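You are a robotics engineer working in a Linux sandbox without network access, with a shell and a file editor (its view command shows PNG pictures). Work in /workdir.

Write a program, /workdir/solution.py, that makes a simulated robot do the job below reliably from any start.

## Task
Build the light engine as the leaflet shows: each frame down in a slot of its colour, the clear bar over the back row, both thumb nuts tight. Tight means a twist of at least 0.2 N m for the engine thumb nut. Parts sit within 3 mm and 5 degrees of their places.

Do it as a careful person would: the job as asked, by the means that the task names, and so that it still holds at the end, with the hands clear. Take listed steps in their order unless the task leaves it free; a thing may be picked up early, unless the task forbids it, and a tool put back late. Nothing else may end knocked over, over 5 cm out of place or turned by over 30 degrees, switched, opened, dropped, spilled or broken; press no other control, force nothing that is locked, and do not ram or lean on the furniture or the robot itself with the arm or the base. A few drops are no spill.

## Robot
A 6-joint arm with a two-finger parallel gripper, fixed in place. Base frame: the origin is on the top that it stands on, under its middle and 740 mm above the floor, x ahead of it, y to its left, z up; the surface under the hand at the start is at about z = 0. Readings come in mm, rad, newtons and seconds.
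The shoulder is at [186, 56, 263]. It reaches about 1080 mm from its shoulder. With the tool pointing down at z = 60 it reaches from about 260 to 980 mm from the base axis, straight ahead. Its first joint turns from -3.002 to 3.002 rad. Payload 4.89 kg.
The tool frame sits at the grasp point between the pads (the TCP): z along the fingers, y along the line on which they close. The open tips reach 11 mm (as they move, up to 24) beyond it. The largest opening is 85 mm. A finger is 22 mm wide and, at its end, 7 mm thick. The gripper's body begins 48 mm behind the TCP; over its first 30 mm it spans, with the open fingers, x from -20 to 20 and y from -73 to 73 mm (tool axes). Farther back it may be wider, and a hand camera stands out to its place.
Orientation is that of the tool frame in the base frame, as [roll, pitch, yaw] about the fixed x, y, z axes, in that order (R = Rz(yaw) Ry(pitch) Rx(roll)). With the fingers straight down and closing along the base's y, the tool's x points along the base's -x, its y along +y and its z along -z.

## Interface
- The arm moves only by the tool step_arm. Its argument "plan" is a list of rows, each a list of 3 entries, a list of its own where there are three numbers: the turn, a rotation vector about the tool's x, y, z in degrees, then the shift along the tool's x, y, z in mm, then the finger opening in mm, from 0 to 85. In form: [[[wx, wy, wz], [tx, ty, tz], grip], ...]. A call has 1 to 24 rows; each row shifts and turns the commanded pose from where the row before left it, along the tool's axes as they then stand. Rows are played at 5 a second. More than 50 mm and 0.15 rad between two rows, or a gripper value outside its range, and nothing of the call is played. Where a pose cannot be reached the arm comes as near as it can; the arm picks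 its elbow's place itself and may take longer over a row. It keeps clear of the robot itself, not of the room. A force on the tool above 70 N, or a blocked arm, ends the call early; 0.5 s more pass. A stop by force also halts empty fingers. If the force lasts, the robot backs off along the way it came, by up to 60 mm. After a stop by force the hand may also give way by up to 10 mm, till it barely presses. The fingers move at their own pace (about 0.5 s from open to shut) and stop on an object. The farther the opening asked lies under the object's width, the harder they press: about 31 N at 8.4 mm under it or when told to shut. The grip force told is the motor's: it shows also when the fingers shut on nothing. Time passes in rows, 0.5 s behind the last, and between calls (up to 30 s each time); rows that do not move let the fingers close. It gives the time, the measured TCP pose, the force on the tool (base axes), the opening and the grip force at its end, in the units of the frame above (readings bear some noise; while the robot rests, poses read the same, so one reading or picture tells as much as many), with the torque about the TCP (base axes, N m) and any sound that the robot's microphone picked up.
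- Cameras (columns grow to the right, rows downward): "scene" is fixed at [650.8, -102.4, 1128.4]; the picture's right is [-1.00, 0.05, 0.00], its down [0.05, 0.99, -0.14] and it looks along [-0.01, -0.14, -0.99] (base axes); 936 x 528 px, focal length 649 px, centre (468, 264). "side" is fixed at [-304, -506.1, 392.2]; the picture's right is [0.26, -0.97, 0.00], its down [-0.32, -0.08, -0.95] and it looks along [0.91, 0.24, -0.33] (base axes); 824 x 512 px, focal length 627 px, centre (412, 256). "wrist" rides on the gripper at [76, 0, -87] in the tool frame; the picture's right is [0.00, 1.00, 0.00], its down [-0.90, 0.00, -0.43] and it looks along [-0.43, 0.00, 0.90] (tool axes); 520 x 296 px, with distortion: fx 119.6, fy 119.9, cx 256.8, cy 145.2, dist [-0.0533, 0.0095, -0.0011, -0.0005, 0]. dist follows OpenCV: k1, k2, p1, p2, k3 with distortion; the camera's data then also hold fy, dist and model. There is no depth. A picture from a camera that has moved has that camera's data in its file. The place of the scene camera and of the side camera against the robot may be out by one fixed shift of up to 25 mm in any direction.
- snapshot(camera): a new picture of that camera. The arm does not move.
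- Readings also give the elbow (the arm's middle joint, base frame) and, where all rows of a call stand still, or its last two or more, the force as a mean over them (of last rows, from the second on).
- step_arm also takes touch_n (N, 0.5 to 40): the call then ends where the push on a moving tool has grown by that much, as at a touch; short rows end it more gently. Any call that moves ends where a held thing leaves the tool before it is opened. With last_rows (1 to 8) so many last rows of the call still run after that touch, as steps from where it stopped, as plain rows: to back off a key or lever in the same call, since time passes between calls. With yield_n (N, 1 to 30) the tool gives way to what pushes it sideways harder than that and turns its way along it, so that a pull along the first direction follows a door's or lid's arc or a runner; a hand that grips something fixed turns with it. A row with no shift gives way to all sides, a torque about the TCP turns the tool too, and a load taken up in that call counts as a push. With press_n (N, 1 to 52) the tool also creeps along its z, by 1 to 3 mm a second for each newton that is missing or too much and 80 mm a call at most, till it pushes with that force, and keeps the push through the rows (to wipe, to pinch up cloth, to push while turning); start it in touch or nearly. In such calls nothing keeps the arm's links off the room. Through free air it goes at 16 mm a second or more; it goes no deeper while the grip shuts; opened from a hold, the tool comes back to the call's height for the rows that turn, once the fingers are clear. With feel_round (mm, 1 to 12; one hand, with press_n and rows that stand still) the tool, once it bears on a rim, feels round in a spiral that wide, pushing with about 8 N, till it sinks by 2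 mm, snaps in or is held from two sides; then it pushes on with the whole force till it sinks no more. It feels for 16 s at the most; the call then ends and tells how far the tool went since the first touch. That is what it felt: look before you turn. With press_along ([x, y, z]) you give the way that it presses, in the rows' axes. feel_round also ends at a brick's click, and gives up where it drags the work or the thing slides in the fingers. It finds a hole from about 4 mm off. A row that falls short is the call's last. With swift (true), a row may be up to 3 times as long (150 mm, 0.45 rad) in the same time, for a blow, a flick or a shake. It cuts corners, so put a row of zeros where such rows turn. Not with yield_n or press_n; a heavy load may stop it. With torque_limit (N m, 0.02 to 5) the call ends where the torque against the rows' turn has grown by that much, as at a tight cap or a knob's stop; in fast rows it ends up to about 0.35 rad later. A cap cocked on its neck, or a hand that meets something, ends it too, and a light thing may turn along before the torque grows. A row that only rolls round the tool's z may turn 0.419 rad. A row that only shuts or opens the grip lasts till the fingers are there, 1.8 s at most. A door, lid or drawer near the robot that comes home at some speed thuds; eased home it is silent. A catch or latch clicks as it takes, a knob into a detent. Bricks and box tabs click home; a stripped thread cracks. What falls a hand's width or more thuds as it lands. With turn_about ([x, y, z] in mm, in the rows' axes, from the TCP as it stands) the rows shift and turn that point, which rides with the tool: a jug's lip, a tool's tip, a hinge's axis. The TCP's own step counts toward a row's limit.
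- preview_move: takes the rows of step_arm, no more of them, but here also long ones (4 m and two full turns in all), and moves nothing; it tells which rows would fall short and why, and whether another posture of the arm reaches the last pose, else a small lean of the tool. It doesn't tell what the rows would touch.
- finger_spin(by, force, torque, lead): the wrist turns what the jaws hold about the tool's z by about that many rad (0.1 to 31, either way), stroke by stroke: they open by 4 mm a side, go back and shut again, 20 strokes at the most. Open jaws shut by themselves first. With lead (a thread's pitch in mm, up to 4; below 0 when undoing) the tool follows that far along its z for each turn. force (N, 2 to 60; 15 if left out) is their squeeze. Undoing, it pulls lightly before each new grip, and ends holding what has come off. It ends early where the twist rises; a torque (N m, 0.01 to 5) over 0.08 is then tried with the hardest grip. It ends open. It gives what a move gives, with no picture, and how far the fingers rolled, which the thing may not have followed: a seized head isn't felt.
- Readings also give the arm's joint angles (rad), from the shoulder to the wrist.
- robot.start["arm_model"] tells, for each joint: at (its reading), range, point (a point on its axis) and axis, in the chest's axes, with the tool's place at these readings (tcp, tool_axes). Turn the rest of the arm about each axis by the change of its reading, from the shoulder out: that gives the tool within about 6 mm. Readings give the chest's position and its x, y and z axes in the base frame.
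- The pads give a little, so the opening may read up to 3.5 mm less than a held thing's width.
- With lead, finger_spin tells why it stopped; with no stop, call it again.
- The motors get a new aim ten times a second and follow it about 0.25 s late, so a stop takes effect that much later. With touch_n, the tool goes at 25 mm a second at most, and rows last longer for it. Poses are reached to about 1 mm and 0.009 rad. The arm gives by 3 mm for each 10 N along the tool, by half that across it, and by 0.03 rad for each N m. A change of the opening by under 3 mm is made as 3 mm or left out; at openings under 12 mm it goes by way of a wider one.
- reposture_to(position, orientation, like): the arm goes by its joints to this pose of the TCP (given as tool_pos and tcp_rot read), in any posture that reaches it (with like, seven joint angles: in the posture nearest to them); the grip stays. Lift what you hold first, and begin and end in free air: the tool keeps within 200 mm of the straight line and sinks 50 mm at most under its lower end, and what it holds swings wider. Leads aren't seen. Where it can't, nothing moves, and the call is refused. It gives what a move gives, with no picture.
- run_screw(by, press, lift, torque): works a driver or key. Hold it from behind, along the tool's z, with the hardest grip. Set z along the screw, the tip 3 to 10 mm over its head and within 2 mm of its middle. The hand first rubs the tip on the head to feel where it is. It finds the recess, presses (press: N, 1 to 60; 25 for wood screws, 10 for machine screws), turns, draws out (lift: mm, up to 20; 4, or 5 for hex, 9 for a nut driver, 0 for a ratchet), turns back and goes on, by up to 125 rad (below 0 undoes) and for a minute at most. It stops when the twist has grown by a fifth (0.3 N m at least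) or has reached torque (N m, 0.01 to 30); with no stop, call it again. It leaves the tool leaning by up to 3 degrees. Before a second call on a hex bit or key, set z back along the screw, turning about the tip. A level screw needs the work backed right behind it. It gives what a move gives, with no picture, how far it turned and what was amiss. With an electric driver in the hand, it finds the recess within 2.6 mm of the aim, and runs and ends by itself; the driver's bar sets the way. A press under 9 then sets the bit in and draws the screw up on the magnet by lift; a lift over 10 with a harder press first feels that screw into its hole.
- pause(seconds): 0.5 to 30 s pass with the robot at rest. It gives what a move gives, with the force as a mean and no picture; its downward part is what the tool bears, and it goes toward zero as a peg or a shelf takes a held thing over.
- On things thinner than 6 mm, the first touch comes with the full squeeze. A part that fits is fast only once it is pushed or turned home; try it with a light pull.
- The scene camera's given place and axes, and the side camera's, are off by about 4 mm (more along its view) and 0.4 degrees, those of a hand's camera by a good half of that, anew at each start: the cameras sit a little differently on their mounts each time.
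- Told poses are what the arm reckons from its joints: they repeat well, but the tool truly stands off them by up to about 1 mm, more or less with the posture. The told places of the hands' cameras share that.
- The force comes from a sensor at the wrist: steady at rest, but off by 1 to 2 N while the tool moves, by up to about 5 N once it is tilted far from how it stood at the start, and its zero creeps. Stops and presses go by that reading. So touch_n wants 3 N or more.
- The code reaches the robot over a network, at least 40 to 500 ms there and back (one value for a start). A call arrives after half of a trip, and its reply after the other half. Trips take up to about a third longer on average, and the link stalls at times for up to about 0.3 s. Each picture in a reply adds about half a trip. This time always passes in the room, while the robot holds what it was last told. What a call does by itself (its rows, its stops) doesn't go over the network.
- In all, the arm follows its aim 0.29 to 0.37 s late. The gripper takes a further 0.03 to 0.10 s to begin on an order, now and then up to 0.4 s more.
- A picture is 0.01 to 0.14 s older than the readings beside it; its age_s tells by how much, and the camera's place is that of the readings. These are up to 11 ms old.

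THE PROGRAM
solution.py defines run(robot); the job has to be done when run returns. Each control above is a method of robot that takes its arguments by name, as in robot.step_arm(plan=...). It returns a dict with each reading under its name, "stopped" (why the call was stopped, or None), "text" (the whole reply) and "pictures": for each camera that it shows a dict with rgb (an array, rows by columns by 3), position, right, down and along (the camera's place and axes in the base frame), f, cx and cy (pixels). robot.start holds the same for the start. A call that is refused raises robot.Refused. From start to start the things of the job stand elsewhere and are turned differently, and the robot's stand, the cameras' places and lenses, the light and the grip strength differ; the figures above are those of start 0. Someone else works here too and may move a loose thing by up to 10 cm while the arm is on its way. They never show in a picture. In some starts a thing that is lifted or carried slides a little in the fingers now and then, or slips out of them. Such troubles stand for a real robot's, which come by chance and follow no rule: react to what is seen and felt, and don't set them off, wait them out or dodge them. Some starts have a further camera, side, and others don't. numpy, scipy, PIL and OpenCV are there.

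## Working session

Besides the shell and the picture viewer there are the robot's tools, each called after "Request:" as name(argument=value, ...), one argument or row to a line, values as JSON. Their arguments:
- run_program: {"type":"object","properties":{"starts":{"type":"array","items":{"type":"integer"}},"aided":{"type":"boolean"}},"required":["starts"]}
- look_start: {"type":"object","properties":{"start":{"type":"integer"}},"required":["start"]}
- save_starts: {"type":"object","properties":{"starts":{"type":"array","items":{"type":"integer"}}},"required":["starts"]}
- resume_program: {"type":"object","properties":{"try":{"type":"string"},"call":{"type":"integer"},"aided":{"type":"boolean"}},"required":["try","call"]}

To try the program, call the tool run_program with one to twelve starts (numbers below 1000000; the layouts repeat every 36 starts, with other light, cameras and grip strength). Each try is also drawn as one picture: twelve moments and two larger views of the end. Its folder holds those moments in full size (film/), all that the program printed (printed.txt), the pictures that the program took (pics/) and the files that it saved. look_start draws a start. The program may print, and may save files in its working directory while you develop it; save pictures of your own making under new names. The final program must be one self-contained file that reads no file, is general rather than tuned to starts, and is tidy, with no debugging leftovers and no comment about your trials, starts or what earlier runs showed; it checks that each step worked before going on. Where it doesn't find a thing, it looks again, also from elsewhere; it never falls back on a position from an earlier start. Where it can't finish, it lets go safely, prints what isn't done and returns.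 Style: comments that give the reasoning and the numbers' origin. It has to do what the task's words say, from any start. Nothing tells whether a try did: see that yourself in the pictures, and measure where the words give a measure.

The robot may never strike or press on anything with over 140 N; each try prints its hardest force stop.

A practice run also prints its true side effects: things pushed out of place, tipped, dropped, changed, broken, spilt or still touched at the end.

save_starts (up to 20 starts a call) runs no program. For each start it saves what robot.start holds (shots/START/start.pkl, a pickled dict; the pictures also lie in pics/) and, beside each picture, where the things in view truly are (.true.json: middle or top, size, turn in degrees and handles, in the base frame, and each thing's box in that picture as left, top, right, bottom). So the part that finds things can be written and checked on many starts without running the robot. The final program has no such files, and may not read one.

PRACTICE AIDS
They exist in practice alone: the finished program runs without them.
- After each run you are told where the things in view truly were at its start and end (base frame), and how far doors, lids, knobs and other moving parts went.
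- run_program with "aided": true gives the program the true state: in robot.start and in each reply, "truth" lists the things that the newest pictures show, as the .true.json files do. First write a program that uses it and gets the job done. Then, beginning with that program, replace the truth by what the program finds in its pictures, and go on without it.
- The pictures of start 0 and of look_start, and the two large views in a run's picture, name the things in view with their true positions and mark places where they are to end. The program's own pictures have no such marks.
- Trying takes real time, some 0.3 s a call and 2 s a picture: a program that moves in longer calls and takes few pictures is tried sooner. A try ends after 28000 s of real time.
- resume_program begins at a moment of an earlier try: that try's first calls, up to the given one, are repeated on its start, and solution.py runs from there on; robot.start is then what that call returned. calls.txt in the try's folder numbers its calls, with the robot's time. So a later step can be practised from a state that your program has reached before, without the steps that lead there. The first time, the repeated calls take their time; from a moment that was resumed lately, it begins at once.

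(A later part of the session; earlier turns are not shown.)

```bash
cd /workdir && cat src/models.py src/world.py
```

```text
from vision import *

# ---------------------------------------------------------------------------------------------
# Shapes. Sizes are in mm, measured in the hand camera's pictures, by touch and by the jaws.
# A paint that ends in "." looks alike from all sides.
# ---------------------------------------------------------------------------------------------

DECK, GUIDE_TOP, POST_TOP, STUD_TOP, POST_X, BACK_ROW = 12.0, 33.0, 52.5, 71.0, 164.0, 76.0

# The slots in the leaflet's order: colour, x, y, and the turn of the frame's width. The engine's
# x points to the right and its y to the back, as seen from the side of its name plate.
SLOTS = [('red', -86, 0, 90), ('green', -52, 34, 0), ('blue', -18, 0, 90),
         ('brown', -128, 76, 45), ('brown', -128, 0, -45), ('brown', 24, 0, 45),
         ('yellow', 24, 76, 45), ('purple', -52, 76, 45),
         ('orange', -128, 38, 0), ('orange', -90, 76, 90),
         ('teal', 60, 76, 90), ('pink', 86, 76, 90), ('white', 112, 76, 90), ('white', 138, 76, 90)]
PANELS = ('red', 'green', 'blue')    # these frames carry a ribbon on top
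POCKETS = [flat(0, y, 6) for y in range(-108, 109, 36)]
ALONG_Y = rot([-np.pi / 2, 0, 0])


def channels(inner, outer, lip, gap, wall, top):
    """Two upright U-shaped guides that face each other along x."""
    z, solids = (DECK, top), []
    for s in (-1, 1):
        solids.append(box('guide.', (s * inner, s * outer), (-wall, wall), z))
        solids += [box('guide.', (s * lip, s * inner), (t * gap, t * wall), z) for t in (-1, 1)]
    return solids


def engine_shape():
    solids = [box('plate', (-178, 178), (-100, 102), (0, 4)), box('deck', (-174, 174), (-30, 100), (4, DECK)),
              box('deck', (-88, -16), (-96, -30), (4, DECK)), box('label.', (28, 138), (-77.5, -47), (0, 4.2))]
    for colour, x, y, turn in SLOTS:
        mark = [box(colour + '.', (-13.8, 13.8), (-6.1, 6.1), (7, DECK + 0.1))]
        solids += placed(flat(x, y, 0, turn), channels(19, 21.3, 14.6, 3.7, 6.1, GUIDE_TOP) + mark)
    solids += placed(flat(113, 0), channels(21, 23.3, 16.7, 6.7, 9, 30))
    solids += placed(flat(-52, 0), channels(15.8, 18.4, 7.7, 15.8, 18.4, 20))
    solids += placed(flat(-52, -36), channels(27, 29.6, 23.3, 3.5, 6.2, GUIDE_TOP))
    for x in (-POST_X, POST_X):
        solids += [disc('guide.', x, BACK_ROW, (DECK, POST_TOP), 15), disc('stud', x, BACK_ROW, (POST_TOP, STUD_TOP), 5)]
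    return solids


def rack_shape():
    solids = [box('rack', (-26, 26), (-126.5, 126.5), (0, 6))]
    solids += [box('wall', (s * 19.7, s * 22.2), (-126.5, 126.5), (6, 19)) for s in (-1, 1)]
    ends = [-126.5] + [P[1, 3] + s * 4.2 for P in POCKETS for s in (-1, 1)] + [126.5]
    return solids + [box('block', (-19.7, 19.7), ends[k:k + 2], (6, 18)) for k in range(0, 16, 2)]


def frame_shape(colour):
    solids = [box(colour, (-18, 18), (-3, 3), z) for z in ((1.3, 5.5), (30.5, 40))] + [box(colour, (-17, 17), (-2, 2), (0, 1.3))]
    solids += [box(colour, (s * 14, s * 18), (-3, 3), (5.5, 30.5)) for s in (-1, 1)]
    solids.append(box('pane.', (-14, 14), (-1.5, 1.5), (5.5, 30.5)))
    if colour in PANELS:
        solids.append(box('ribbon', (-9.5, 9.5), (-1, 1), (40, 50)))
    return solids


def lens_shape():
    rings = [((7.4, 25), 31.7), ((-7, 7.4), 36.5), ((-20, -7), 40.9), ((-31, -20), 39)]
    barrel = [disc('black.', 0, 0, y, diameter) for y, diameter in rings]
    return [box('flange', (-26, 26), (25, 31), (0, 48))] + placed(pose((0, 0, 24), ALONG_Y), barrel)


def fan_shape():
    label = placed(pose((0, 0, 20), ALONG_Y), [disc('label.', 0, 0, (-6.1, 0), 14)])
    return [box('black', (-20, 20), (-6, 6), (0, 40))] + label


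def prism_shape():
    return [box('base', (-15, 15), (-15, 15), (1.5, 6)), box('base', (-14, 14), (-14, 14), (0, 1.5)),
            box('glass', (-14.3, 14.3), (-14.3, 14.3), (6, 33)), box('cap', (-14.6, 14.6), (-14.6, 14.6), (33, 34.4))]


def bar_shape():
    holes = [disc('hole.', x, 0, (0, 3.1), 6) for x in (-POST_X, POST_X)]
    return [box('clear', (-178, 178), (-19.4, 19.4), (0, 3)), box('handle', (-34.5, 34.5), (-7.5, 7.5), (3, 21))] + holes


def nut_shape():
    return [disc('brass', 0, 0, (9.5, 20), 25.6), disc('brass', 0, 0, (0, 9.5), 13), disc('hole.', 0, 0, (-0.1, 20.1), 5.4)]


def leaflet_shape():
    """A board 306 mm high that leans back at 60 degrees from its foot, which runs along x."""
    lean = pose(R=rot([np.radians(60), 0, 0]))
    return placed(lean, [box('paper', (-212.5, 212.5), (0, 306), (-4, 0))]) + [box('easel', (-150, 150), (20, 190), (0, 10))]


def stand_shape():
    """The robot's plate with the drum under it and its mast, in the base frame."""
    return [box('stand', (-118, 158), (-215, 125), (60, 102)), disc('stand', 10, 0, (0, 60), 280), disc('stand', -82, -173, (100, 1300), 60)]


def tip(opening):
    """How far the finger tips reach beyond the TCP: they swing on links 57 mm long."""
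    return -32.7 + np.sqrt(57 ** 2 - (opening / 2 - 6) ** 2)


def strut(a, b, thick, wide):
    """A link of the gripper between two points (y, z) of the tool frame."""
    (y, z), (dy, dz) = np.add(a, b) / 2, np.subtract(b, a)
    return Solid('hand', pose((0, y, z), rot([np.arctan2(dz, dy), 0, 0])), (wide, np.hypot(dy, dz) + thick, thick))


def hand_shape(opening, shut=None):
    """The hand in the tool frame, the two pads first; with shut, the pads fill their way to that opening."""
    shut = opening if shut is None else shut
    y, z = opening / 2, tip(opening)
    solids = [box('hand', (-11, 11), (s * shut / 2, s * (y + 7.5)), (z - 38, tip(shut))) for s in (-1, 1)]
    for s in (-1, 1):
        knuckle, heel = (s * (y + 6.7), z - 44.3), (s * (y + 24.6), z - 50.8)
        solids += [strut((s * (y + 6), z - 19), (s * (y + 14), z - 42), 10, 15), strut(knuckle, heel, 12, 27),
                   strut((s * 12.7, -77), knuckle, 12, 39), strut((s * (58 + y / 7), -62 - y * 0.55), heel, 15, 27)]
    return solids + [box('hand', (-31, 31), (-42, 42), (-145, -63)), box('hand', (30, 97), (-18, 18), (-120, -83)),
                     box('hand', (-64, -30), (-25, 25), (-125, -82))]


# ---------------------------------------------------------------------------------------------
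# Kinds of part, and the ways in which the jaws can hold them.
# ---------------------------------------------------------------------------------------------

def turned(axis, count):
    return [pose(R=rot(np.multiply(axis, 2 * np.pi * k / count))) for k in range(count)]


def rectangle(x, z):
    """Points 1 mm apart, so that their count is an area."""
    return np.array([(a, b) for a in np.arange(x[0] + 0.5, x[1]) for b in np.arange(z[0] + 0.5, z[1])])


class Pinch:
    """Two parallel faces of a part. T puts its y along the closing line, midway between them; the pads
    may bear on the points `bear` (x, z) and stay off `spare`. `area` (mm2) makes a sure hold, and
    `cost` ranks the pinches of one part."""

    def __init__(self, T, width, bear, area, cost=0.0, spare=None):
        self.T, self.width, self.bear, self.area, self.cost, self.spare = T, width, bear, area, cost, spare


class Kind:
    """`turns` leave the part looking the same; `entry` is how deep it goes into its seat."""

    def __init__(self, name, solids, turns, entry, pinches):
        self.name, self.solids, self.turns, self.entry, self.pinches = name, solids, turns, entry, pinches
        self.hull = np.concatenate([outline(s) for s in solids])
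        self.centre, self.size = (self.hull.min(0) + self.hull.max(0)) / 2, np.ptp(self.hull, axis=0)
        self.radius = np.linalg.norm(self.hull - self.centre, axis=1).max()

    def lying(self, R, x, y):
        """The pose in which the part, turned by R, rests on the table with its middle over (x, y)."""
        middle = R @ self.centre
        return pose((x - middle[0], y - middle[1], -(self.hull @ R[2]).min()), R)

    def is_steady(self, R):
        """Turned by R, it takes a lean of 15 degrees or more to tip it over."""
        x, y, z = np.abs(R) @ self.size
        return min(x, y) > 0.27 * z

    def apart(self, A, B):
        """How far its points lie from each other in two poses (mm), turns that don't show aside."""
        return min(np.linalg.norm(apply(A @ S, self.hull) - apply(B, self.hull), axis=1).max() for S in self.turns)


ACROSS, UPRIGHT = rot_z(90), rot([np.pi / 2, 0, 0])
HALF_TURN = turned((0, 0, 1), 2)
# The six faces that a part can lie on, upright first and upside down last.
RESTS = [np.eye(3)] + [rot(np.multiply(axis, np.pi / 2)) for axis in ((1, 0, 0), (-1, 0, 0), (0, 1, 0), (0, -1, 0), (2, 0, 0))]


def frame_kind(colour):
    # The pads stay off the pane. Held by its edges, a frame shows its face to the hand camera.
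    window = rectangle((-13, 13), (6, 30))
    faces = np.r_[rectangle((-18, 18), (31, 40)), rectangle((-18, 18), (0, 5))]
    pinches = [Pinch(pose(R=ACROSS), 36, rectangle((-3, 3), (0, 40)), 72),
               Pinch(pose(), 6, faces, 190, 0.5, window)]
    if colour not in PANELS:
        pinches.append(Pinch(pose((0, 0, 20), UPRIGHT), 40, rectangle((-18, 18), (-3, 3)), 72, 0.6))
    return Kind(colour, frame_shape(colour), HALF_TURN, GUIDE_TOP - DECK, pinches)


def lens_kind():
    flange = rectangle((-26, 26), (0, 48))
    barrel = np.hypot(flange[:, 0], flange[:, 1] - 24) < 22
    rim = rectangle((-3, 3), (-24, 24))
    return Kind('lens', lens_shape(), [pose()], GUIDE_TOP - DECK,
                [Pinch(pose((0, 0, 24), ACROSS), 40, rectangle((-20, 7), (-7, 3)), 220),
                 Pinch(pose((0, 28, 0)), 6, flange[~barrel], 140, 1.0, flange[barrel]),
                 Pinch(pose((0, 28, 24), ACROSS), 52, rim, 90, 1.5),
                 Pinch(pose((0, 0, 24), rot([0, np.pi / 2, 0]) @ ACROSS), 40, rectangle((-20, 7), (-7, 7)), 220, 0.5)])


def fan_kind():
    hub = pose((0, 0, 20))
    return Kind('fan', fan_shape(), [hub @ S @ inv(hub) for S in turned((0, 1, 0), 4)], 30 - DECK,
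                [Pinch(pose(R=ACROSS), 40, rectangle((-6, 6), (0, 40)), 140),
                 Pinch(pose(), 12, rectangle((-20, 20), (0, 40)), 250, 0.3),
                 Pinch(pose((0, 0, 20), UPRIGHT), 40, rectangle((-20, 20), (-6, 6)), 140, 0.3)])


def prism_kind():
    return Kind('prism', prism_shape(), turned((0, 0, 1), 4), 20 - DECK,
                [Pinch(pose(), 30, rectangle((-15, 15), (0, 34)), 260),
                 Pinch(pose((0, 0, 17), UPRIGHT), 34, rectangle((-15, 15), (-15, 15)), 260, 0.5)])


def bar_kind():
    return Kind('bar', bar_shape(), HALF_TURN, STUD_TOP - POST_TOP, [Pinch(pose(), 14, rectangle((-35, 35), (5, 22)), 330)])


def nut_kind():
    # It slips 8 mm over the stud's plain end before the thread takes it.
    return Kind('nut', nut_shape(), turned((0, 0, 1), 24), 8.0, [Pinch(pose(), 25, rectangle((-4, 4), (8, 20)), 85)])
from models import *

# ---------------------------------------------------------------------------------------------
# What is known to stand where, and how near the robot comes to it.
# ---------------------------------------------------------------------------------------------

class Thing:
    def __init__(self, name, solids, T=None):
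        self.name, self.solids, self.T = name, solids, T


class Part(Thing):
    """A loose part; T is None while it isn't known where it lies, and while it is in the hand."""

    def __init__(self, kind):
        super().__init__(kind.name, kind.solids)
        self.kind = kind
        self.last = None        # the point where it was lost
        self.rack = None        # the rack that it stands in
        self.tumbled = False    # it has fallen or been knocked, and may lie any way up
        self.fitted = False

    def middle(self):
        return apply(self.T, self.kind.centre)

    def lose(self, where, tumbled):
        self.T, self.last, self.rack, self.tumbled, self.fitted = None, where, None, tumbled, False


class World:
    def __init__(self):
        self.engine, self.leaflet = Thing('engine', engine_shape()), Thing('leaflet', leaflet_shape())
        self.stand = Thing('stand', stand_shape(), pose())
        self.racks = [Thing('rack', rack_shape()) for _ in range(2)]
        frames, nut = {colour: frame_kind(colour) for colour, *_ in SLOTS}, nut_kind()
        # Each kind with its seat in the engine's frame, in the leaflet's order. The lens has its
        # flange in the guides at y = -36; a nut first rests 6 turns of 1 mm above the bar.
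        self.steps = ([(prism_kind(), flat(-52, 0, DECK))] + [(frames[c], flat(x, y, DECK, turn)) for c, x, y, turn in SLOTS]
                      + [(fan_kind(), flat(113, 0, DECK)), (lens_kind(), flat(-52, -64, DECK)), (bar_kind(), flat(0, BACK_ROW, POST_TOP))]
                      + [(nut, flat(x, BACK_ROW, STUD_TOP - nut.entry)) for x in (-POST_X, POST_X)])
        self.parts = [Part(kind) for kind, _ in self.steps]
        self.bench = np.zeros((0, 2), np.float32)    # outline of the table top, as far as it has been seen

    def things(self, but=()):
        return [t for t in [self.engine, self.leaflet, self.stand] + self.racks + self.parts if t.T is not None and t not in but]

    def bodies(self, but=()):
        return [(t.T, t.solids) for t in self.things(but)]

    def load_of(self, holder):
        """The parts that stand in a rack, or in the engine."""
        return [p for p in self.parts if p.rack is holder or (p.fitted and holder is self.engine)]

    def loaded(self, holder):
        """The solids of a rack or the engine together with its load, in its own frame."""
        return holder.solids + [s for p in self.load_of(holder) for s in placed(inv(holder.T) @ p.T, p.solids)]

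    def move_rack(self, rack, T):
        for thing in self.load_of(rack):
            thing.T = T @ inv(rack.T) @ thing.T
        rack.T = T

    def empty_pockets(self):
        """Each as (rack, pose)."""
        return [(rack, rack.T @ P) for rack in self.racks for P in POCKETS
                if all(np.linalg.norm(p.T[:3, 3] - (rack.T @ P)[:3, 3]) > 10 for p in self.load_of(rack))]

    def near_engine(self, X):
        """The table reaches no farther from the engine, which is bolted to it."""
        local = apply(inv(self.engine.T), X)
        return (np.abs(local[..., 0]) < 690) & (np.abs(local[..., 1] + 40) < 430)

    def widen_bench(self, X):
        self.bench = cv2.convexHull(np.r_[self.bench, X[:, :2]].astype(np.float32))[:, 0]

    def on_bench(self, X, margin=0.0):
        inside = np.ones(np.shape(X)[:-1], bool)
        corners = cv2.approxPolyDP(self.bench, 5, True)[:, 0]
        for a, (dx, dy) in zip(corners, np.roll(corners, -1, 0) - corners):
            inside &= dx * (X[..., 1] - a[1]) - dy * (X[..., 0] - a[0]) > margin * np.hypot(dx, dy)
        return inside


def skyline(bodies, X):
    """The height of the known bodies over points (x, y) of the table."""
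    top = np.zeros(X.shape[:-1], np.float32)
    above = np.concatenate([X, np.full(top.shape + (1,), 500.0)], -1)
    for M, solid in ((inv(T @ s.T), s) for T, solids in bodies for s in solids):
        near, hit, _ = cast(solid, np.moveaxis(apply(M, above), -1, 0), M[:3, :3] @ (1e-4, 2e-4, -1))
        top = np.where(hit, np.maximum(top, 500 - near), top)
    return top.astype(np.float32)


class Boxes:
    """Solids as arrays, for measuring gaps; a round one counts as the box that holds it."""

    def __init__(self, bodies):
        self.T = np.array([T @ s.T for T, solids in bodies for s in solids])
        self.half = np.array([s.half for _, solids in bodies for s in solids])

    def distances(self, points):
        """From each point to each box."""
        local = np.einsum('pnk,nkj->pnj', points[:, None] - self.T[:, :3, 3], self.T[:, :3, :3])
        return np.linalg.norm(np.maximum(np.abs(local) - self.half, 0), axis=2)

    def gaps(self, other, T, far=30.0):
        """For each of the other boxes, moved by T, the gap to the nearest of these (separating axes), `far` at most."""
        B = T @ other.T
        j, i = np.nonzero(self.distances(B[:, :3, 3]) < np.linalg.norm(other.half, axis=1)[:, None] + far)
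        gaps = np.full(len(B), float(far))
        if len(i):
            a, b = self.T[i, :3, :3].transpose(0, 2, 1), B[j, :3, :3].transpose(0, 2, 1)
            axes = np.concatenate([a, b, np.cross(a[:, :, None], b[:, None]).reshape(-1, 9, 3)], 1)
            apart = np.abs(axes @ (B[j, :3, 3] - self.T[i, :3, 3])[..., None])
            apart -= np.abs(axes @ a.transpose(0, 2, 1)) @ self.half[i, :, None] + np.abs(axes @ b.transpose(0, 2, 1)) @ other.half[j, :, None]
            length = np.linalg.norm(axes, axis=2)
            np.minimum.at(gaps, j, np.where(length > 0.01, apart[..., 0] / np.maximum(length, 0.01), -1e3).max(1))
        return gaps

    def heights(self, T):
        """The lowest point of each box, moved by T."""
        B = T @ self.T
        return B[:, 2, 3] - (np.abs(B[:, 2, :3]) * self.half).sum(1)
```

```bash
cd /workdir && cat src/sight.py src/arm.py
```

```text
from world import *

# ---------------------------------------------------------------------------------------------
# Finding things in pictures.
# ---------------------------------------------------------------------------------------------

# Colours as they look once a picture is balanced so that the table has its own.
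PAINT = {name: np.array(rgb, np.float32) for name, rgb in {
    'table': (150, 175, 152), 'plate': (140, 140, 146), 'deck': (98, 98, 101), 'label': (185, 185, 178),
    'guide': (28, 29, 28), 'stud': (120, 120, 120), 'red': (135, 55, 52), 'green': (62, 110, 68), 'blue': (52, 72, 122),
    'brown': (88, 73, 64), 'yellow': (215, 185, 78), 'purple': (120, 88, 160), 'orange': (205, 118, 66),
    'teal': (70, 148, 143), 'pink': (186, 128, 142), 'white': (187, 192, 181)}.items()}
TABLE = PAINT['table']
FRAME_COLOURS = tuple(sorted({colour for colour, *_ in SLOTS}))


def whole(view):
    return 0, 0, view.w, view.h


def ground(view, z=0.0):
    """Where the ray of each pixel meets the height z; far away for rays that don't point down."""
    x, y = view.rays(1)
    d = np.dstack([x, y, np.ones_like(x)]) @ view.T[:3, :3].T
    return view.T[:3, 3] + d * ((z - view.T[2, 3]) / np.minimum(d[..., 2:], -1e-3))


def off_colour(image, colour, dim, bright):
    """How far pixels are from a colour that may be lit more or less brightly."""
    light = (image * colour).sum(-1) / np.maximum((colour * colour).sum(-1), 1.0)
    return np.linalg.norm(image - np.clip(light, dim, bright)[..., None] * colour, axis=-1)


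def balance(view, world):
    """Evens out colour cast, exposure and uneven light, by the table's colour round each pixel, and
    adds the bare table that shows to what is known of its extent."""
    floor = ground(view)
    bare = world.near_engine(floor) & (view.valid > 0) & (render(view, world.bodies(), whole(view), 1)[0] == 0)
    soft = blur(view.rgb, 0.7)
    tone = np.median(soft[bare], axis=0)
    weight = (bare & (off_colour(soft, tone, 0.75, 1.3) < 8)).astype(np.float32)
    local = (smooth(soft * weight[..., None], 24) + 0.01 * tone) / (smooth(weight, 24)[..., None] + 0.01)
    view.rgb = view.rgb * TABLE / local
    world.widen_bench(floor[cv2.erode(weight, np.ones((9, 9), np.uint8)) > 0])
    view.bench = world.on_bench(floor)


def strange(view, bodies):
    """For each pixel, from 0 to 1: it shows something that is neither the table nor one of the bodies."""
    label, depth, faces, _ = render(view, bodies, whole(view), 1)
    image, weight = blur(view.rgb, 0.6), view.valid + 1e-3
    for _ in range(2):
        sums = np.stack([np.bincount(label.ravel(), (image[..., c] * weight).ravel(), len(faces)) for c in range(3)], 1)
        colours = (sums / (np.bincount(label.ravel(), weight.ravel(), len(faces))[:, None] + 1e-6)).astype(np.float32)
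        colours[0] = TABLE
        weight = view.valid / (1 + ((image - colours[label]) ** 2).sum(2) / 30 ** 2) + 1e-3
    # The table's hue is true to 2 levels and shadows take up to a quarter of its light; painted
    # and shiny things vary more.
    bare = cv2.erode((label == 0).astype(np.uint8), np.ones((3, 3), np.uint8)) > 0
    expected = blur(colours[label], 1.0)
    odd = np.where(bare, off_colour(image, expected, 0.72, 1.2) / 5 - 1, off_colour(image, expected, 0.65, 1.5) / 10 - 1.2)
    return np.clip(odd, 0, 1), label, depth


def likeness(view, paint):
    """For each pixel, from 0 to 1: its colour could be that paint's."""
    image = blur(view.rgb, 0.6)
    brass = np.clip((image[..., 0] - image[..., 2]) / (image[..., 0] + 20) * 6 - 1, 0, 1) * (image[..., 0] > 0.9 * image[..., 1])
    black = np.clip((95 - image.max(2)) / 20, 0, 1)
    if paint in FRAME_COLOURS:
        # Faces that the lamps don't reach are darker and lack a white sheen of some 30 levels.
        off = np.minimum(off_colour(image, PAINT[paint], 0.6, 1.4), off_colour(image, PAINT[paint] - 30, 0.25, 1.3))
        return np.clip(2 - off / (5 + 0.035 * image.sum(2)), 0, 1)
    return {'brass': brass, 'black': black, 'flange': 1 - black}.get(paint, 1 - brass)


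def telling(solids):
    """The solids whose look can be foretold, each with the name that likeness() knows its paint by."""
    named = [(s, s.paint.strip('.')) for s in solids]
    return [(s, name if name in FRAME_COLOURS + ('brass', 'black', 'flange') else 'grey')
            for s, name in named if name not in ('pane', 'label', 'hole', 'ribbon', 'easel')]


class Evidence:
    """What a view shows beyond the known bodies. Unless the thing sought may lie anywhere, only the bare table counts."""

    def __init__(self, view, bodies, anywhere=False):
        self.view, self.known = view, {}
        self.odd, label, self.depth = strange(view, bodies)
        self.bare = cv2.erode((label == 0).astype(np.uint8), np.ones((3, 3), np.uint8)) > 0
        self.counts = view.valid * (view.bench | (label > 0) if anywhere else view.bench & self.bare)

    def marks(self, paint):
        """+1 where a thing of that paint shows, -1 where it surely isn't, 0 where nothing can be told."""
        if paint not in self.known:
            like = likeness(self.view, paint)
            self.known[paint] = (self.odd * like - np.where(self.bare, 1 - self.odd * (1 + like) / 2, (1 - self.odd) * (1 - like))) * self.counts
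        return self.known[paint]

    def strike(self, T, solids):
        """A thing has been found here, so these pixels tell nothing more."""
        covered = (render(self.view, [(T, solids)], whole(self.view), 1)[0] > 0).astype(np.uint8)
        self.counts, self.known = self.counts * (1 - cv2.dilate(covered, np.ones((3, 3), np.uint8))), {}


class Silhouette:
    """Compares a shape's outline, paint by paint, with the evidence of one or more views."""

    def __init__(self, solids, evidence):
        solids, names = zip(*telling(solids))
        paints = sorted(set(names))
        shapes = [outline(s) for s in solids]
        self.points, self.ends = np.concatenate(shapes), np.cumsum([len(s) for s in shapes])[:-1]
        self.middles, self.codes = np.array([s.T[:3, 3] for s in solids]), [paints.index(n) + 1 for n in names]
        self.centre = (self.points.min(0) + self.points.max(0)) / 2
        self.views = [e.view for e in evidence]
        self.marks = [np.array([np.max([e.marks(p) for p in paints], 0)] + [e.marks(p) for p in paints]) for e in evidence]

    def draw(self, T, margin):
        """For each view: which pixels the shape covers, and the marks there (outside it, those of any of its paints)."""
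        for view, marks in zip(self.views, self.marks):
            uv = view.project(apply(T, self.points))
            x0, y0 = np.clip(uv.min(0) - margin, 0, (view.w - 1, view.h - 1)).astype(int)
            x1, y1 = np.clip(uv.max(0) + margin + 2, (x0 + 1, y0 + 1), (view.w, view.h)).astype(int)
            mask = np.zeros((y1 - y0, x1 - x0), np.uint8)
            shapes = np.split(np.round(8 * (uv - (x0, y0))).astype(np.int32), self.ends)
            for k in np.argsort(-np.linalg.norm(apply(T, self.middles) - view.T[:3, 3], axis=1)):
                cv2.fillConvexPoly(mask, cv2.convexHull(shapes[k]), self.codes[k], shift=3)
            yield mask > 0, np.choose(mask, marks[:, y0:y1, x0:x1])

    def gain(self, T):
        return sum(float(marks[inside].sum()) for inside, marks in self.draw(T, 0))

    def share(self, T):
        """From 0 to 1: the outline is filled, and nothing is left over round it."""
        good = bad = 0.0
        for inside, marks in self.draw(T, 6):
            far, near = (cv2.dilate(inside.astype(np.uint8), np.ones((k, k), np.uint8)) for k in (11, 3))
            good += np.maximum(marks[inside], 0).sum()
            bad += (0.5 - np.minimum(marks[inside], 0.5)).sum() / 1.5 + np.maximum(marks[far > near], 0).sum()
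        return good / (good + bad + 5)

    def climb(self, T, steps, rounds=3):
        """Moves T uphill by ever smaller steps: shifts (mm) along the base axes and turns (degrees) about them."""
        best, moves = self.gain(T), np.diag(steps)[np.flatnonzero(steps)]
        for _ in range(rounds):
            for _ in range(12):
                middle = apply(T, self.centre)
                tries = [pose(middle + d[:3], rot(np.radians(d[3:]))) @ pose(-middle) @ T for d in np.r_[moves, -moves]]
                gains = [self.gain(t) for t in tries]
                if max(gains) <= best:
                    break
                best, T = max(gains), tries[int(np.argmax(gains))]
            moves = moves / 2
        return T

    def patches(self, k=0):
        """The marked patches of a view: (pixel at the middle, count of pixels)."""
        _, _, stats, middles = cv2.connectedComponentsWithStats((self.marks[k][0] > 0.3).astype(np.uint8))
        return [(m, s[cv2.CC_STAT_AREA]) for m, s in zip(middles[1:], stats[1:]) if s[cv2.CC_STAT_AREA] >= 20]

    def standing(self, pixel, yaws):
        """The upright pose on the table, near a pixel of the first view, whose outline fits best: (share, pose)."""
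        middle = ray_point(self.views[0], pixel, self.centre[2])
        tries = sorted((pose(middle, rot_z(yaw)) @ pose(-self.centre) for yaw in yaws), key=self.gain)[-3:]
        step = max(4.0, np.ptp(self.points, axis=0).max() / 25)
        T = max((self.climb(T, (step, step, 0, 0, 0, 8)) for T in tries), key=self.gain)
        return self.share(T), T


def fit(views, others, solids, T, spread, pivot=None, softs=(1.5, 1, 0.5, 0, 0), margin=8):
    """Moves a body from T until its drawing matches the views. `spread` is how far it may be off (mm and
    degrees) along and about the axes of `pivot`. Gives the pose and the last Match of each view."""
    start = pose(T[:3, 3]) if pivot is None else pivot
    shape, P = placed(inv(start) @ T, solids), start
    firm = np.diag(1 / (np.maximum(spread, 1e-3) * ([1.0] * 3 + [np.pi / 180] * 3)) ** 2)
    for soften in softs:
        H, g, matches = firm.copy(), -firm @ offset(start, P), []
        for view in views:
            window = view.window(P, shape, margin + 2 * soften)
            if min(window[2] - window[0], window[3] - window[1]) > 8:
                matches.append(Match(view, [(P, shape)] + others, window, 2 if soften > 1 else 3, soften))
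                h, b = matches[-1].normal(0)
                H, g = H + h / 9, g + b / 9    # neighbouring pixels err alike, so about one in nine counts
        P = nudged(P, np.linalg.solve(H, g))
    return P @ inv(start) @ T, matches


def misfit(views, others, solids, poses, margin=4):
    """For each pose of a body, how much of the views is left unexplained, and on how many pixels it
    shows; all are judged on the same pixels. A pose of None leaves the body out."""
    results = np.zeros((len(poses), 2))
    for view in views:
        window = view.window(pose(), [s for T in poses if T is not None for s in placed(T, solids)], margin)
        if min(window[2] - window[0], window[3] - window[1]) > 8:
            for row, T in zip(results, poses):
                match = Match(view, [(pose(), []) if T is None else (T, solids)] + others, window, 2)
                row += match.loss, match.pixels_of(0)
    return results


def presence(views, others, solids, T):
    """What a body explains in the views, for each of its pixels: 0.5 or more where it really is, and
    about 0 or less where it isn't. What is clear shows too faintly to count."""
    (there, pixels), (gone, _) = misfit(views, others, [s for s in solids if s.paint != 'clear'], [T, None], 3)
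    return (gone - there) / (pixels + 20)


def sample(view, X, image):
    uv = view.project(X).astype(np.float32)
    return cv2.remap(image, uv[..., 0], uv[..., 1], cv2.INTER_LINEAR)


def find_engine(view, around, reach, turns):
    """Correlates the engine's plan with the picture laid flat on the deck's height; gives (score, pose)."""
    step, half = 4.0, np.array([188, 112])
    X = np.dstack(np.meshgrid(*(np.arange(-h, h + 0.1, step / 3) for h in half), [0.0]))
    plan = np.tile(TABLE, X.shape[:2] + (1,))
    for s in sorted(engine_shape(), key=lambda s: s.T[2, 3] + s.half[2]):
        plan[np.all(np.abs(apply(inv(s.T), X)[..., :2]) < s.half[:2], axis=2)] = PAINT[s.paint.strip('.')]
    plan = blur(plan, 2)[::3, ::3]
    xs, ys = (np.arange(-h - reach, h + reach + 0.1, step) for h in half)
    X, image, found = np.dstack(np.meshgrid(xs, ys, [DECK])), blur(view.rgb, 1.0), []
    image[view.valid == 0] = image.mean((0, 1))
    for turn in turns:
        T = around @ flat(0, 0, 0, turn)
        _, score, _, (i, j) = cv2.minMaxLoc(cv2.matchTemplate(sample(view, apply(T, X), image), plan, cv2.TM_CCOEFF_NORMED))
        found.append((score, T @ flat(xs[i] + half[0], ys[j] + half[1])))
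    return max(found, key=lambda f: f[0])


def ray_point(view, pixel, z):
    x, y = (r[int(round(pixel[1])), int(round(pixel[0]))] for r in view.rays(1))
    d = view.T[:3, :3] @ (x, y, 1)
    return view.T[:3, 3] + d * (z - view.T[2, 3]) / min(d[2], -1e-3)


def spot(view, world, wanted, but=()):
    """Looks for things that stand upright on the bare table; the best match takes its patch, then the
    next best. Gives their poses. True matches share 0.7 or more of their outline with the marks."""
    evidence = Evidence(view, world.bodies(but))
    found, tried, left = {}, {}, list(wanted)
    while left:
        offers = []
        for thing in {t.name: t for t in reversed(left)}.values():
            solids = thing.solids + [box('grey', (-18, 18), (P[1, 3] - 3, P[1, 3] + 3), (6, 46)) for P in POCKETS if thing.name == 'rack']
            shape = Silhouette(solids, [evidence])
            for pixel, count in shape.patches():
                key = (thing.name, count, *pixel)
                if key not in tried:
                    size = next(shape.draw(flat(*ray_point(view, pixel, 10)[:2]), 0))[0].sum()
                    if 0.3 * size < count < 25 * size:
                        tried[key] = shape.standing(pixel, range(0, {'nut': 1, 'lens': 360}.get(thing.name, 180), 15))
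                if key in tried:
                    offers.append((*tried[key], thing, solids))
        share, T, thing, solids = max(offers, key=lambda offer: offer[0], default=(0, None, None, None))
        if share < 0.68:
            break
        found[thing] = T
        left.remove(thing)
        evidence.strike(T, solids)
    return found


def find_leaflet(view, world):
    """The leaflet stands on the table behind the engine; None if it doesn't show there."""
    shape = Silhouette(world.leaflet.solids, [Evidence(view, world.bodies([world.leaflet]))])
    tries = [world.engine.T @ flat(x, y, 0, yaw) for x in range(-200, 201, 50) for y in range(110, 300, 40) for yaw in (-15, 0, 15)]
    T = shape.climb(max(tries, key=shape.gain), (24, 24, 0, 0, 0, 6), 5)
    inside, marks = next(shape.draw(T, 0))
    return T if (marks[inside] > 0).sum() > 0.6 * (marks[inside] != 0).sum() + 200 else None


def top_colour(matches, paint):
    """The mean colour that Matches found on their first body's top faces of one paint."""
    faces = [(m.area[k], m.colours[k]) for m in matches for k, face in enumerate(m.faces) if face == (0, paint, 2)]
    return sum((area * colour for area, colour in faces), np.zeros(3)) / (sum(area for area, _ in faces) + 1e-6)


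def colour_miss(colour, name):
    """How far a colour is from a paint, for its brightness."""
    return off_colour(colour, PAINT[name], 0.55, 1.45) / (20 + np.linalg.norm(colour))


def label_side(view, T):
    """Along which way of the fan's y its label faces: -1 or 1, or 0 if the view shows neither hub well.
    The label reads about 130 and the bare hub about 15."""
    eye = apply(inv(T), view.T[:3, 3]) - (0, 0, 20)
    side = np.sign(eye[1])
    hub = apply(T, [[(x, 6 * side, 20 + z) for x in (-3, 0, 3)] for z in (-3, 0, 3)])
    if abs(eye[1]) < 0.3 * np.linalg.norm(eye) or sample(view, hub, view.valid).min() < 1:
        return 0
    return side if sample(view, hub, view.rgb).mean() > 60 else -side


def rod(a, b, radius):
    z = (b - a) / np.linalg.norm(b - a)
    x = np.cross(z, np.eye(3)[np.argmin(np.abs(z))])
    x /= np.linalg.norm(x)
    return Solid('arm.', pose((a + b) / 2, np.c_[x, np.cross(z, x), z]), (2 * radius, 2 * radius, np.linalg.norm(b - a) + 1.6 * radius), True)


def mask_robot(view, world, kin, T, opening, grow):
    """Leaves out the pixels that show the robot, and `grow` pixels round them."""
    robot = [(T, hand_shape(opening)), (pose(), world.stand.solids + [rod(*r) for r in kin.links(T)])]
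    hidden = (render(view, robot, whole(view), 1)[0] > 0).astype(np.uint8)
    view.valid = 1.0 - cv2.dilate(hidden, cv2.getStructuringElement(cv2.MORPH_ELLIPSE, (2 * grow + 1,) * 2)).astype(np.float32)
from vision import *


def tool_pose(reply):
    return pose(reply['tool_pos'], Rotation.from_euler('xyz', reply['tcp_rot']).as_matrix())


def hand(p, yaw, tilt=0.0):
    """Tool pose at p, fingers down, camera towards yaw; a positive tilt swings the fingers towards the camera."""
    return pose(p, rot_z(yaw) @ np.diag([1.0, -1.0, -1.0]) @ rot([0, np.radians(tilt), 0]))


class Kinematics:
    def __init__(self, start):
        model = start['arm_model']
        keep = [0, 1, 3, 4, 5, 6]
        point, axis = np.array(model['point'])[keep], np.array(model['axis'])[keep]
        self.range = np.array(model['range'])[keep]
        self.base = point[0] + np.round(start['chest position'])
        self.upper, self.fore = (np.linalg.norm(np.cross(point[k + 1] - point[k], axis[1])) for k in (1, 2))
        self.beside = (point[4] - point[0]) @ axis[1]
        self.ahead = (point[4] - point[5]) @ axis[4]
        self.hand = (model['tcp'] - point[4]) @ axis[5]

    def to_wrist(self, T):
        x, z = T[:3, 0], T[:3, 2]
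        w = T[:3, 3] - self.hand * z - self.base
        far = max(np.hypot(w[0], w[1]), self.beside + 1)
        swing = np.arctan2(w[1], w[0]) - np.arcsin(self.beside / far)
        x, z = (rot([0, 0, -swing]) @ np.c_[x, z]).T
        pitch = np.arctan2(-z[0], -z[2])
        home = np.array([-np.cos(pitch), 0, np.sin(pitch)])
        roll = np.arctan2(np.cross(home, x) @ z, home @ x)
        return np.array([swing, np.sqrt(far ** 2 - self.beside ** 2), w[2], pitch, -np.arcsin(z[1]), roll])

    def from_wrist(self, w):
        swing, out, up, pitch, lean, roll = w
        S = rot([0, 0, swing])
        R = S @ rot([0, pitch, 0]) @ rot([-lean, 0, 0]) @ np.diag([-1.0, 1.0, -1.0]) @ rot([0, 0, roll])
        return pose(self.base + S @ [out, self.beside, up] + self.hand * R[:, 2], R)

    def joints(self, T):
        swing, out, up, pitch, lean, roll = self.to_wrist(T)
        out, up = out - self.ahead * np.cos(pitch), up + self.ahead * np.sin(pitch)
        bend = np.arccos(np.clip((out ** 2 + up ** 2 - self.upper ** 2 - self.fore ** 2) / (2 * self.upper * self.fore), -1, 1))
        lift = np.arctan2(out, up) - np.arctan2(self.fore * np.sin(bend), self.upper + self.fore * np.cos(bend))
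        return np.array([swing, lift, bend, lift + bend - pitch, lean + np.pi / 2, roll])

    def forward(self, q):
        pitch = q[1] + q[2] - q[3]
        out = self.upper * np.sin(q[1]) + self.fore * np.sin(q[1] + q[2]) + self.ahead * np.cos(pitch)
        up = self.upper * np.cos(q[1]) + self.fore * np.cos(q[1] + q[2]) - self.ahead * np.sin(pitch)
        return self.from_wrist([q[0], out, up, pitch, q[4] - np.pi / 2, q[5]])

    def links(self, T):
        """The arm as rods (end, end, radius) when the tool is at T; the radii are read from pictures of it."""
        swing, lift, bend = self.joints(T)[:3]
        _, out, up = self.to_wrist(T)[:3]
        elbow = self.upper * np.array([np.sin(lift), 0, np.cos(lift)])
        wrist = elbow + self.fore * np.array([np.sin(lift + bend), 0, np.cos(lift + bend)])
        centre, y = np.array([out, self.beside, up]), np.array([0, 1.0, 0])
        knee, z = wrist + self.beside * y, rot([0, 0, -swing]) @ T[:3, 2]
        rods = [(0 * y, (0, 0, -160), 66), (0 * y, 160 * y, 64), (138 * y, elbow + 138 * y, 60), (elbow + 160 * y, elbow, 62),
                (elbow + 7 * y, wrist + 7 * y, 45), (wrist - 15 * y, knee, 43), (knee + 0.2 * (knee - centre), centre, 43),
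                (centre - 20 * z, centre + 100 * z, 43)]
        turn = pose(self.base, rot([0, 0, swing]))
        return [(apply(turn, a), apply(turn, b), r) for a, b, r in rods]

    def reaches(self, T, spare=0.1):
        q = self.joints(T)
        return bool(0.25 < q[2] < 2.74 and np.all(q > self.range[:, 0] + spare) and np.all(q < self.range[:, 1] - spare))

    def way(self, A, B, step=45.0, turn=0.14):
        a, b = self.to_wrist(A), self.to_wrist(B)
        n = 1
        while True:
            poses = [self.from_wrist(a + (b - a) * k / n) for k in range(n + 1)]
            steps = np.array([offset(P, Q) for P, Q in zip(poses, poses[1:])]).reshape(n, 2, 3)
            need = (np.linalg.norm(steps, axis=2) / [step, turn]).max()
            if need <= 1:
                return poses[1:]
            n = max(n + 1, int(n * need))


class Slip(Exception):
    """The part in the hand is no longer held as it was."""


class Arm:
    """Moves to poses in the base frame, and keeps watch on what the fingers hold."""

    def __init__(self, robot):
        self.robot, self.kin = robot, Kinematics(robot.start)
        self.opening = 85.0    # as ordered
        self.load = None       # the width read when a part was gripped
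        self.read(robot.start)

    def read(self, reply):
        self.T, self.width, stopped = tool_pose(reply), reply['width'], reply.get('stopped')
        if self.load is not None and (abs(self.width - self.load) > 2.5 or 'left the tool' in (stopped or '')):
            self.load = None
            raise Slip
        return stopped

    def rows(self, poses):
        steps = [offset(A, B) for A, B in zip([self.T] + poses, poses)]
        return [[np.degrees(d[3:]).tolist(), d[:3].tolist(), float(self.opening)] for d in steps]

    def play(self, poses, **options):
        """One call through the poses. Like the moves below it gives why it was stopped, or None."""
        return self.read(self.robot.step_arm(plan=self.rows(poses), **options))

    def go(self, goal, step=45.0, **options):
        while True:
            poses = self.kin.way(self.T, goal, step)
            stopped = self.play(poses[:24], **options)
            if stopped or len(poses) <= 24:
                return stopped

    def shift(self, d, step=45.0, **options):
        n = int(np.clip(np.ceil(np.linalg.norm(d) / step), 1, 24))
        return self.play([pose(np.multiply(d, k / n)) @ self.T for k in range(1, n + 1)], **options)

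    def creep(self, goal, step, touch):
        """Straight on to a pose's place, until the push on the tool has grown by `touch` newtons."""
        return self.shift(goal[:3, 3] - self.T[:3, 3], step, touch_n=touch)

    def is_at(self, T, within):
        d = offset(self.T, T)
        return np.linalg.norm(d[:3]) < within and np.linalg.norm(d[3:]) < within / 100

    def allows(self, corners):
        """Whether the robot would go from here through these poses, as far as its own body and reach go."""
        ways = [self.kin.way(A, B) for A, B in zip([self.T] + corners, corners)]
        every = int(np.ceil(sum(map(len, ways)) / (24 - len(ways))))
        poses = [T for way in ways for T in way[::-every][::-1]]
        return 'would fall short' not in self.robot.preview_move(plan=self.rows(poses))

    def grip(self, opening):
        self.opening, self.load = opening, None
        self.play([self.T])
```

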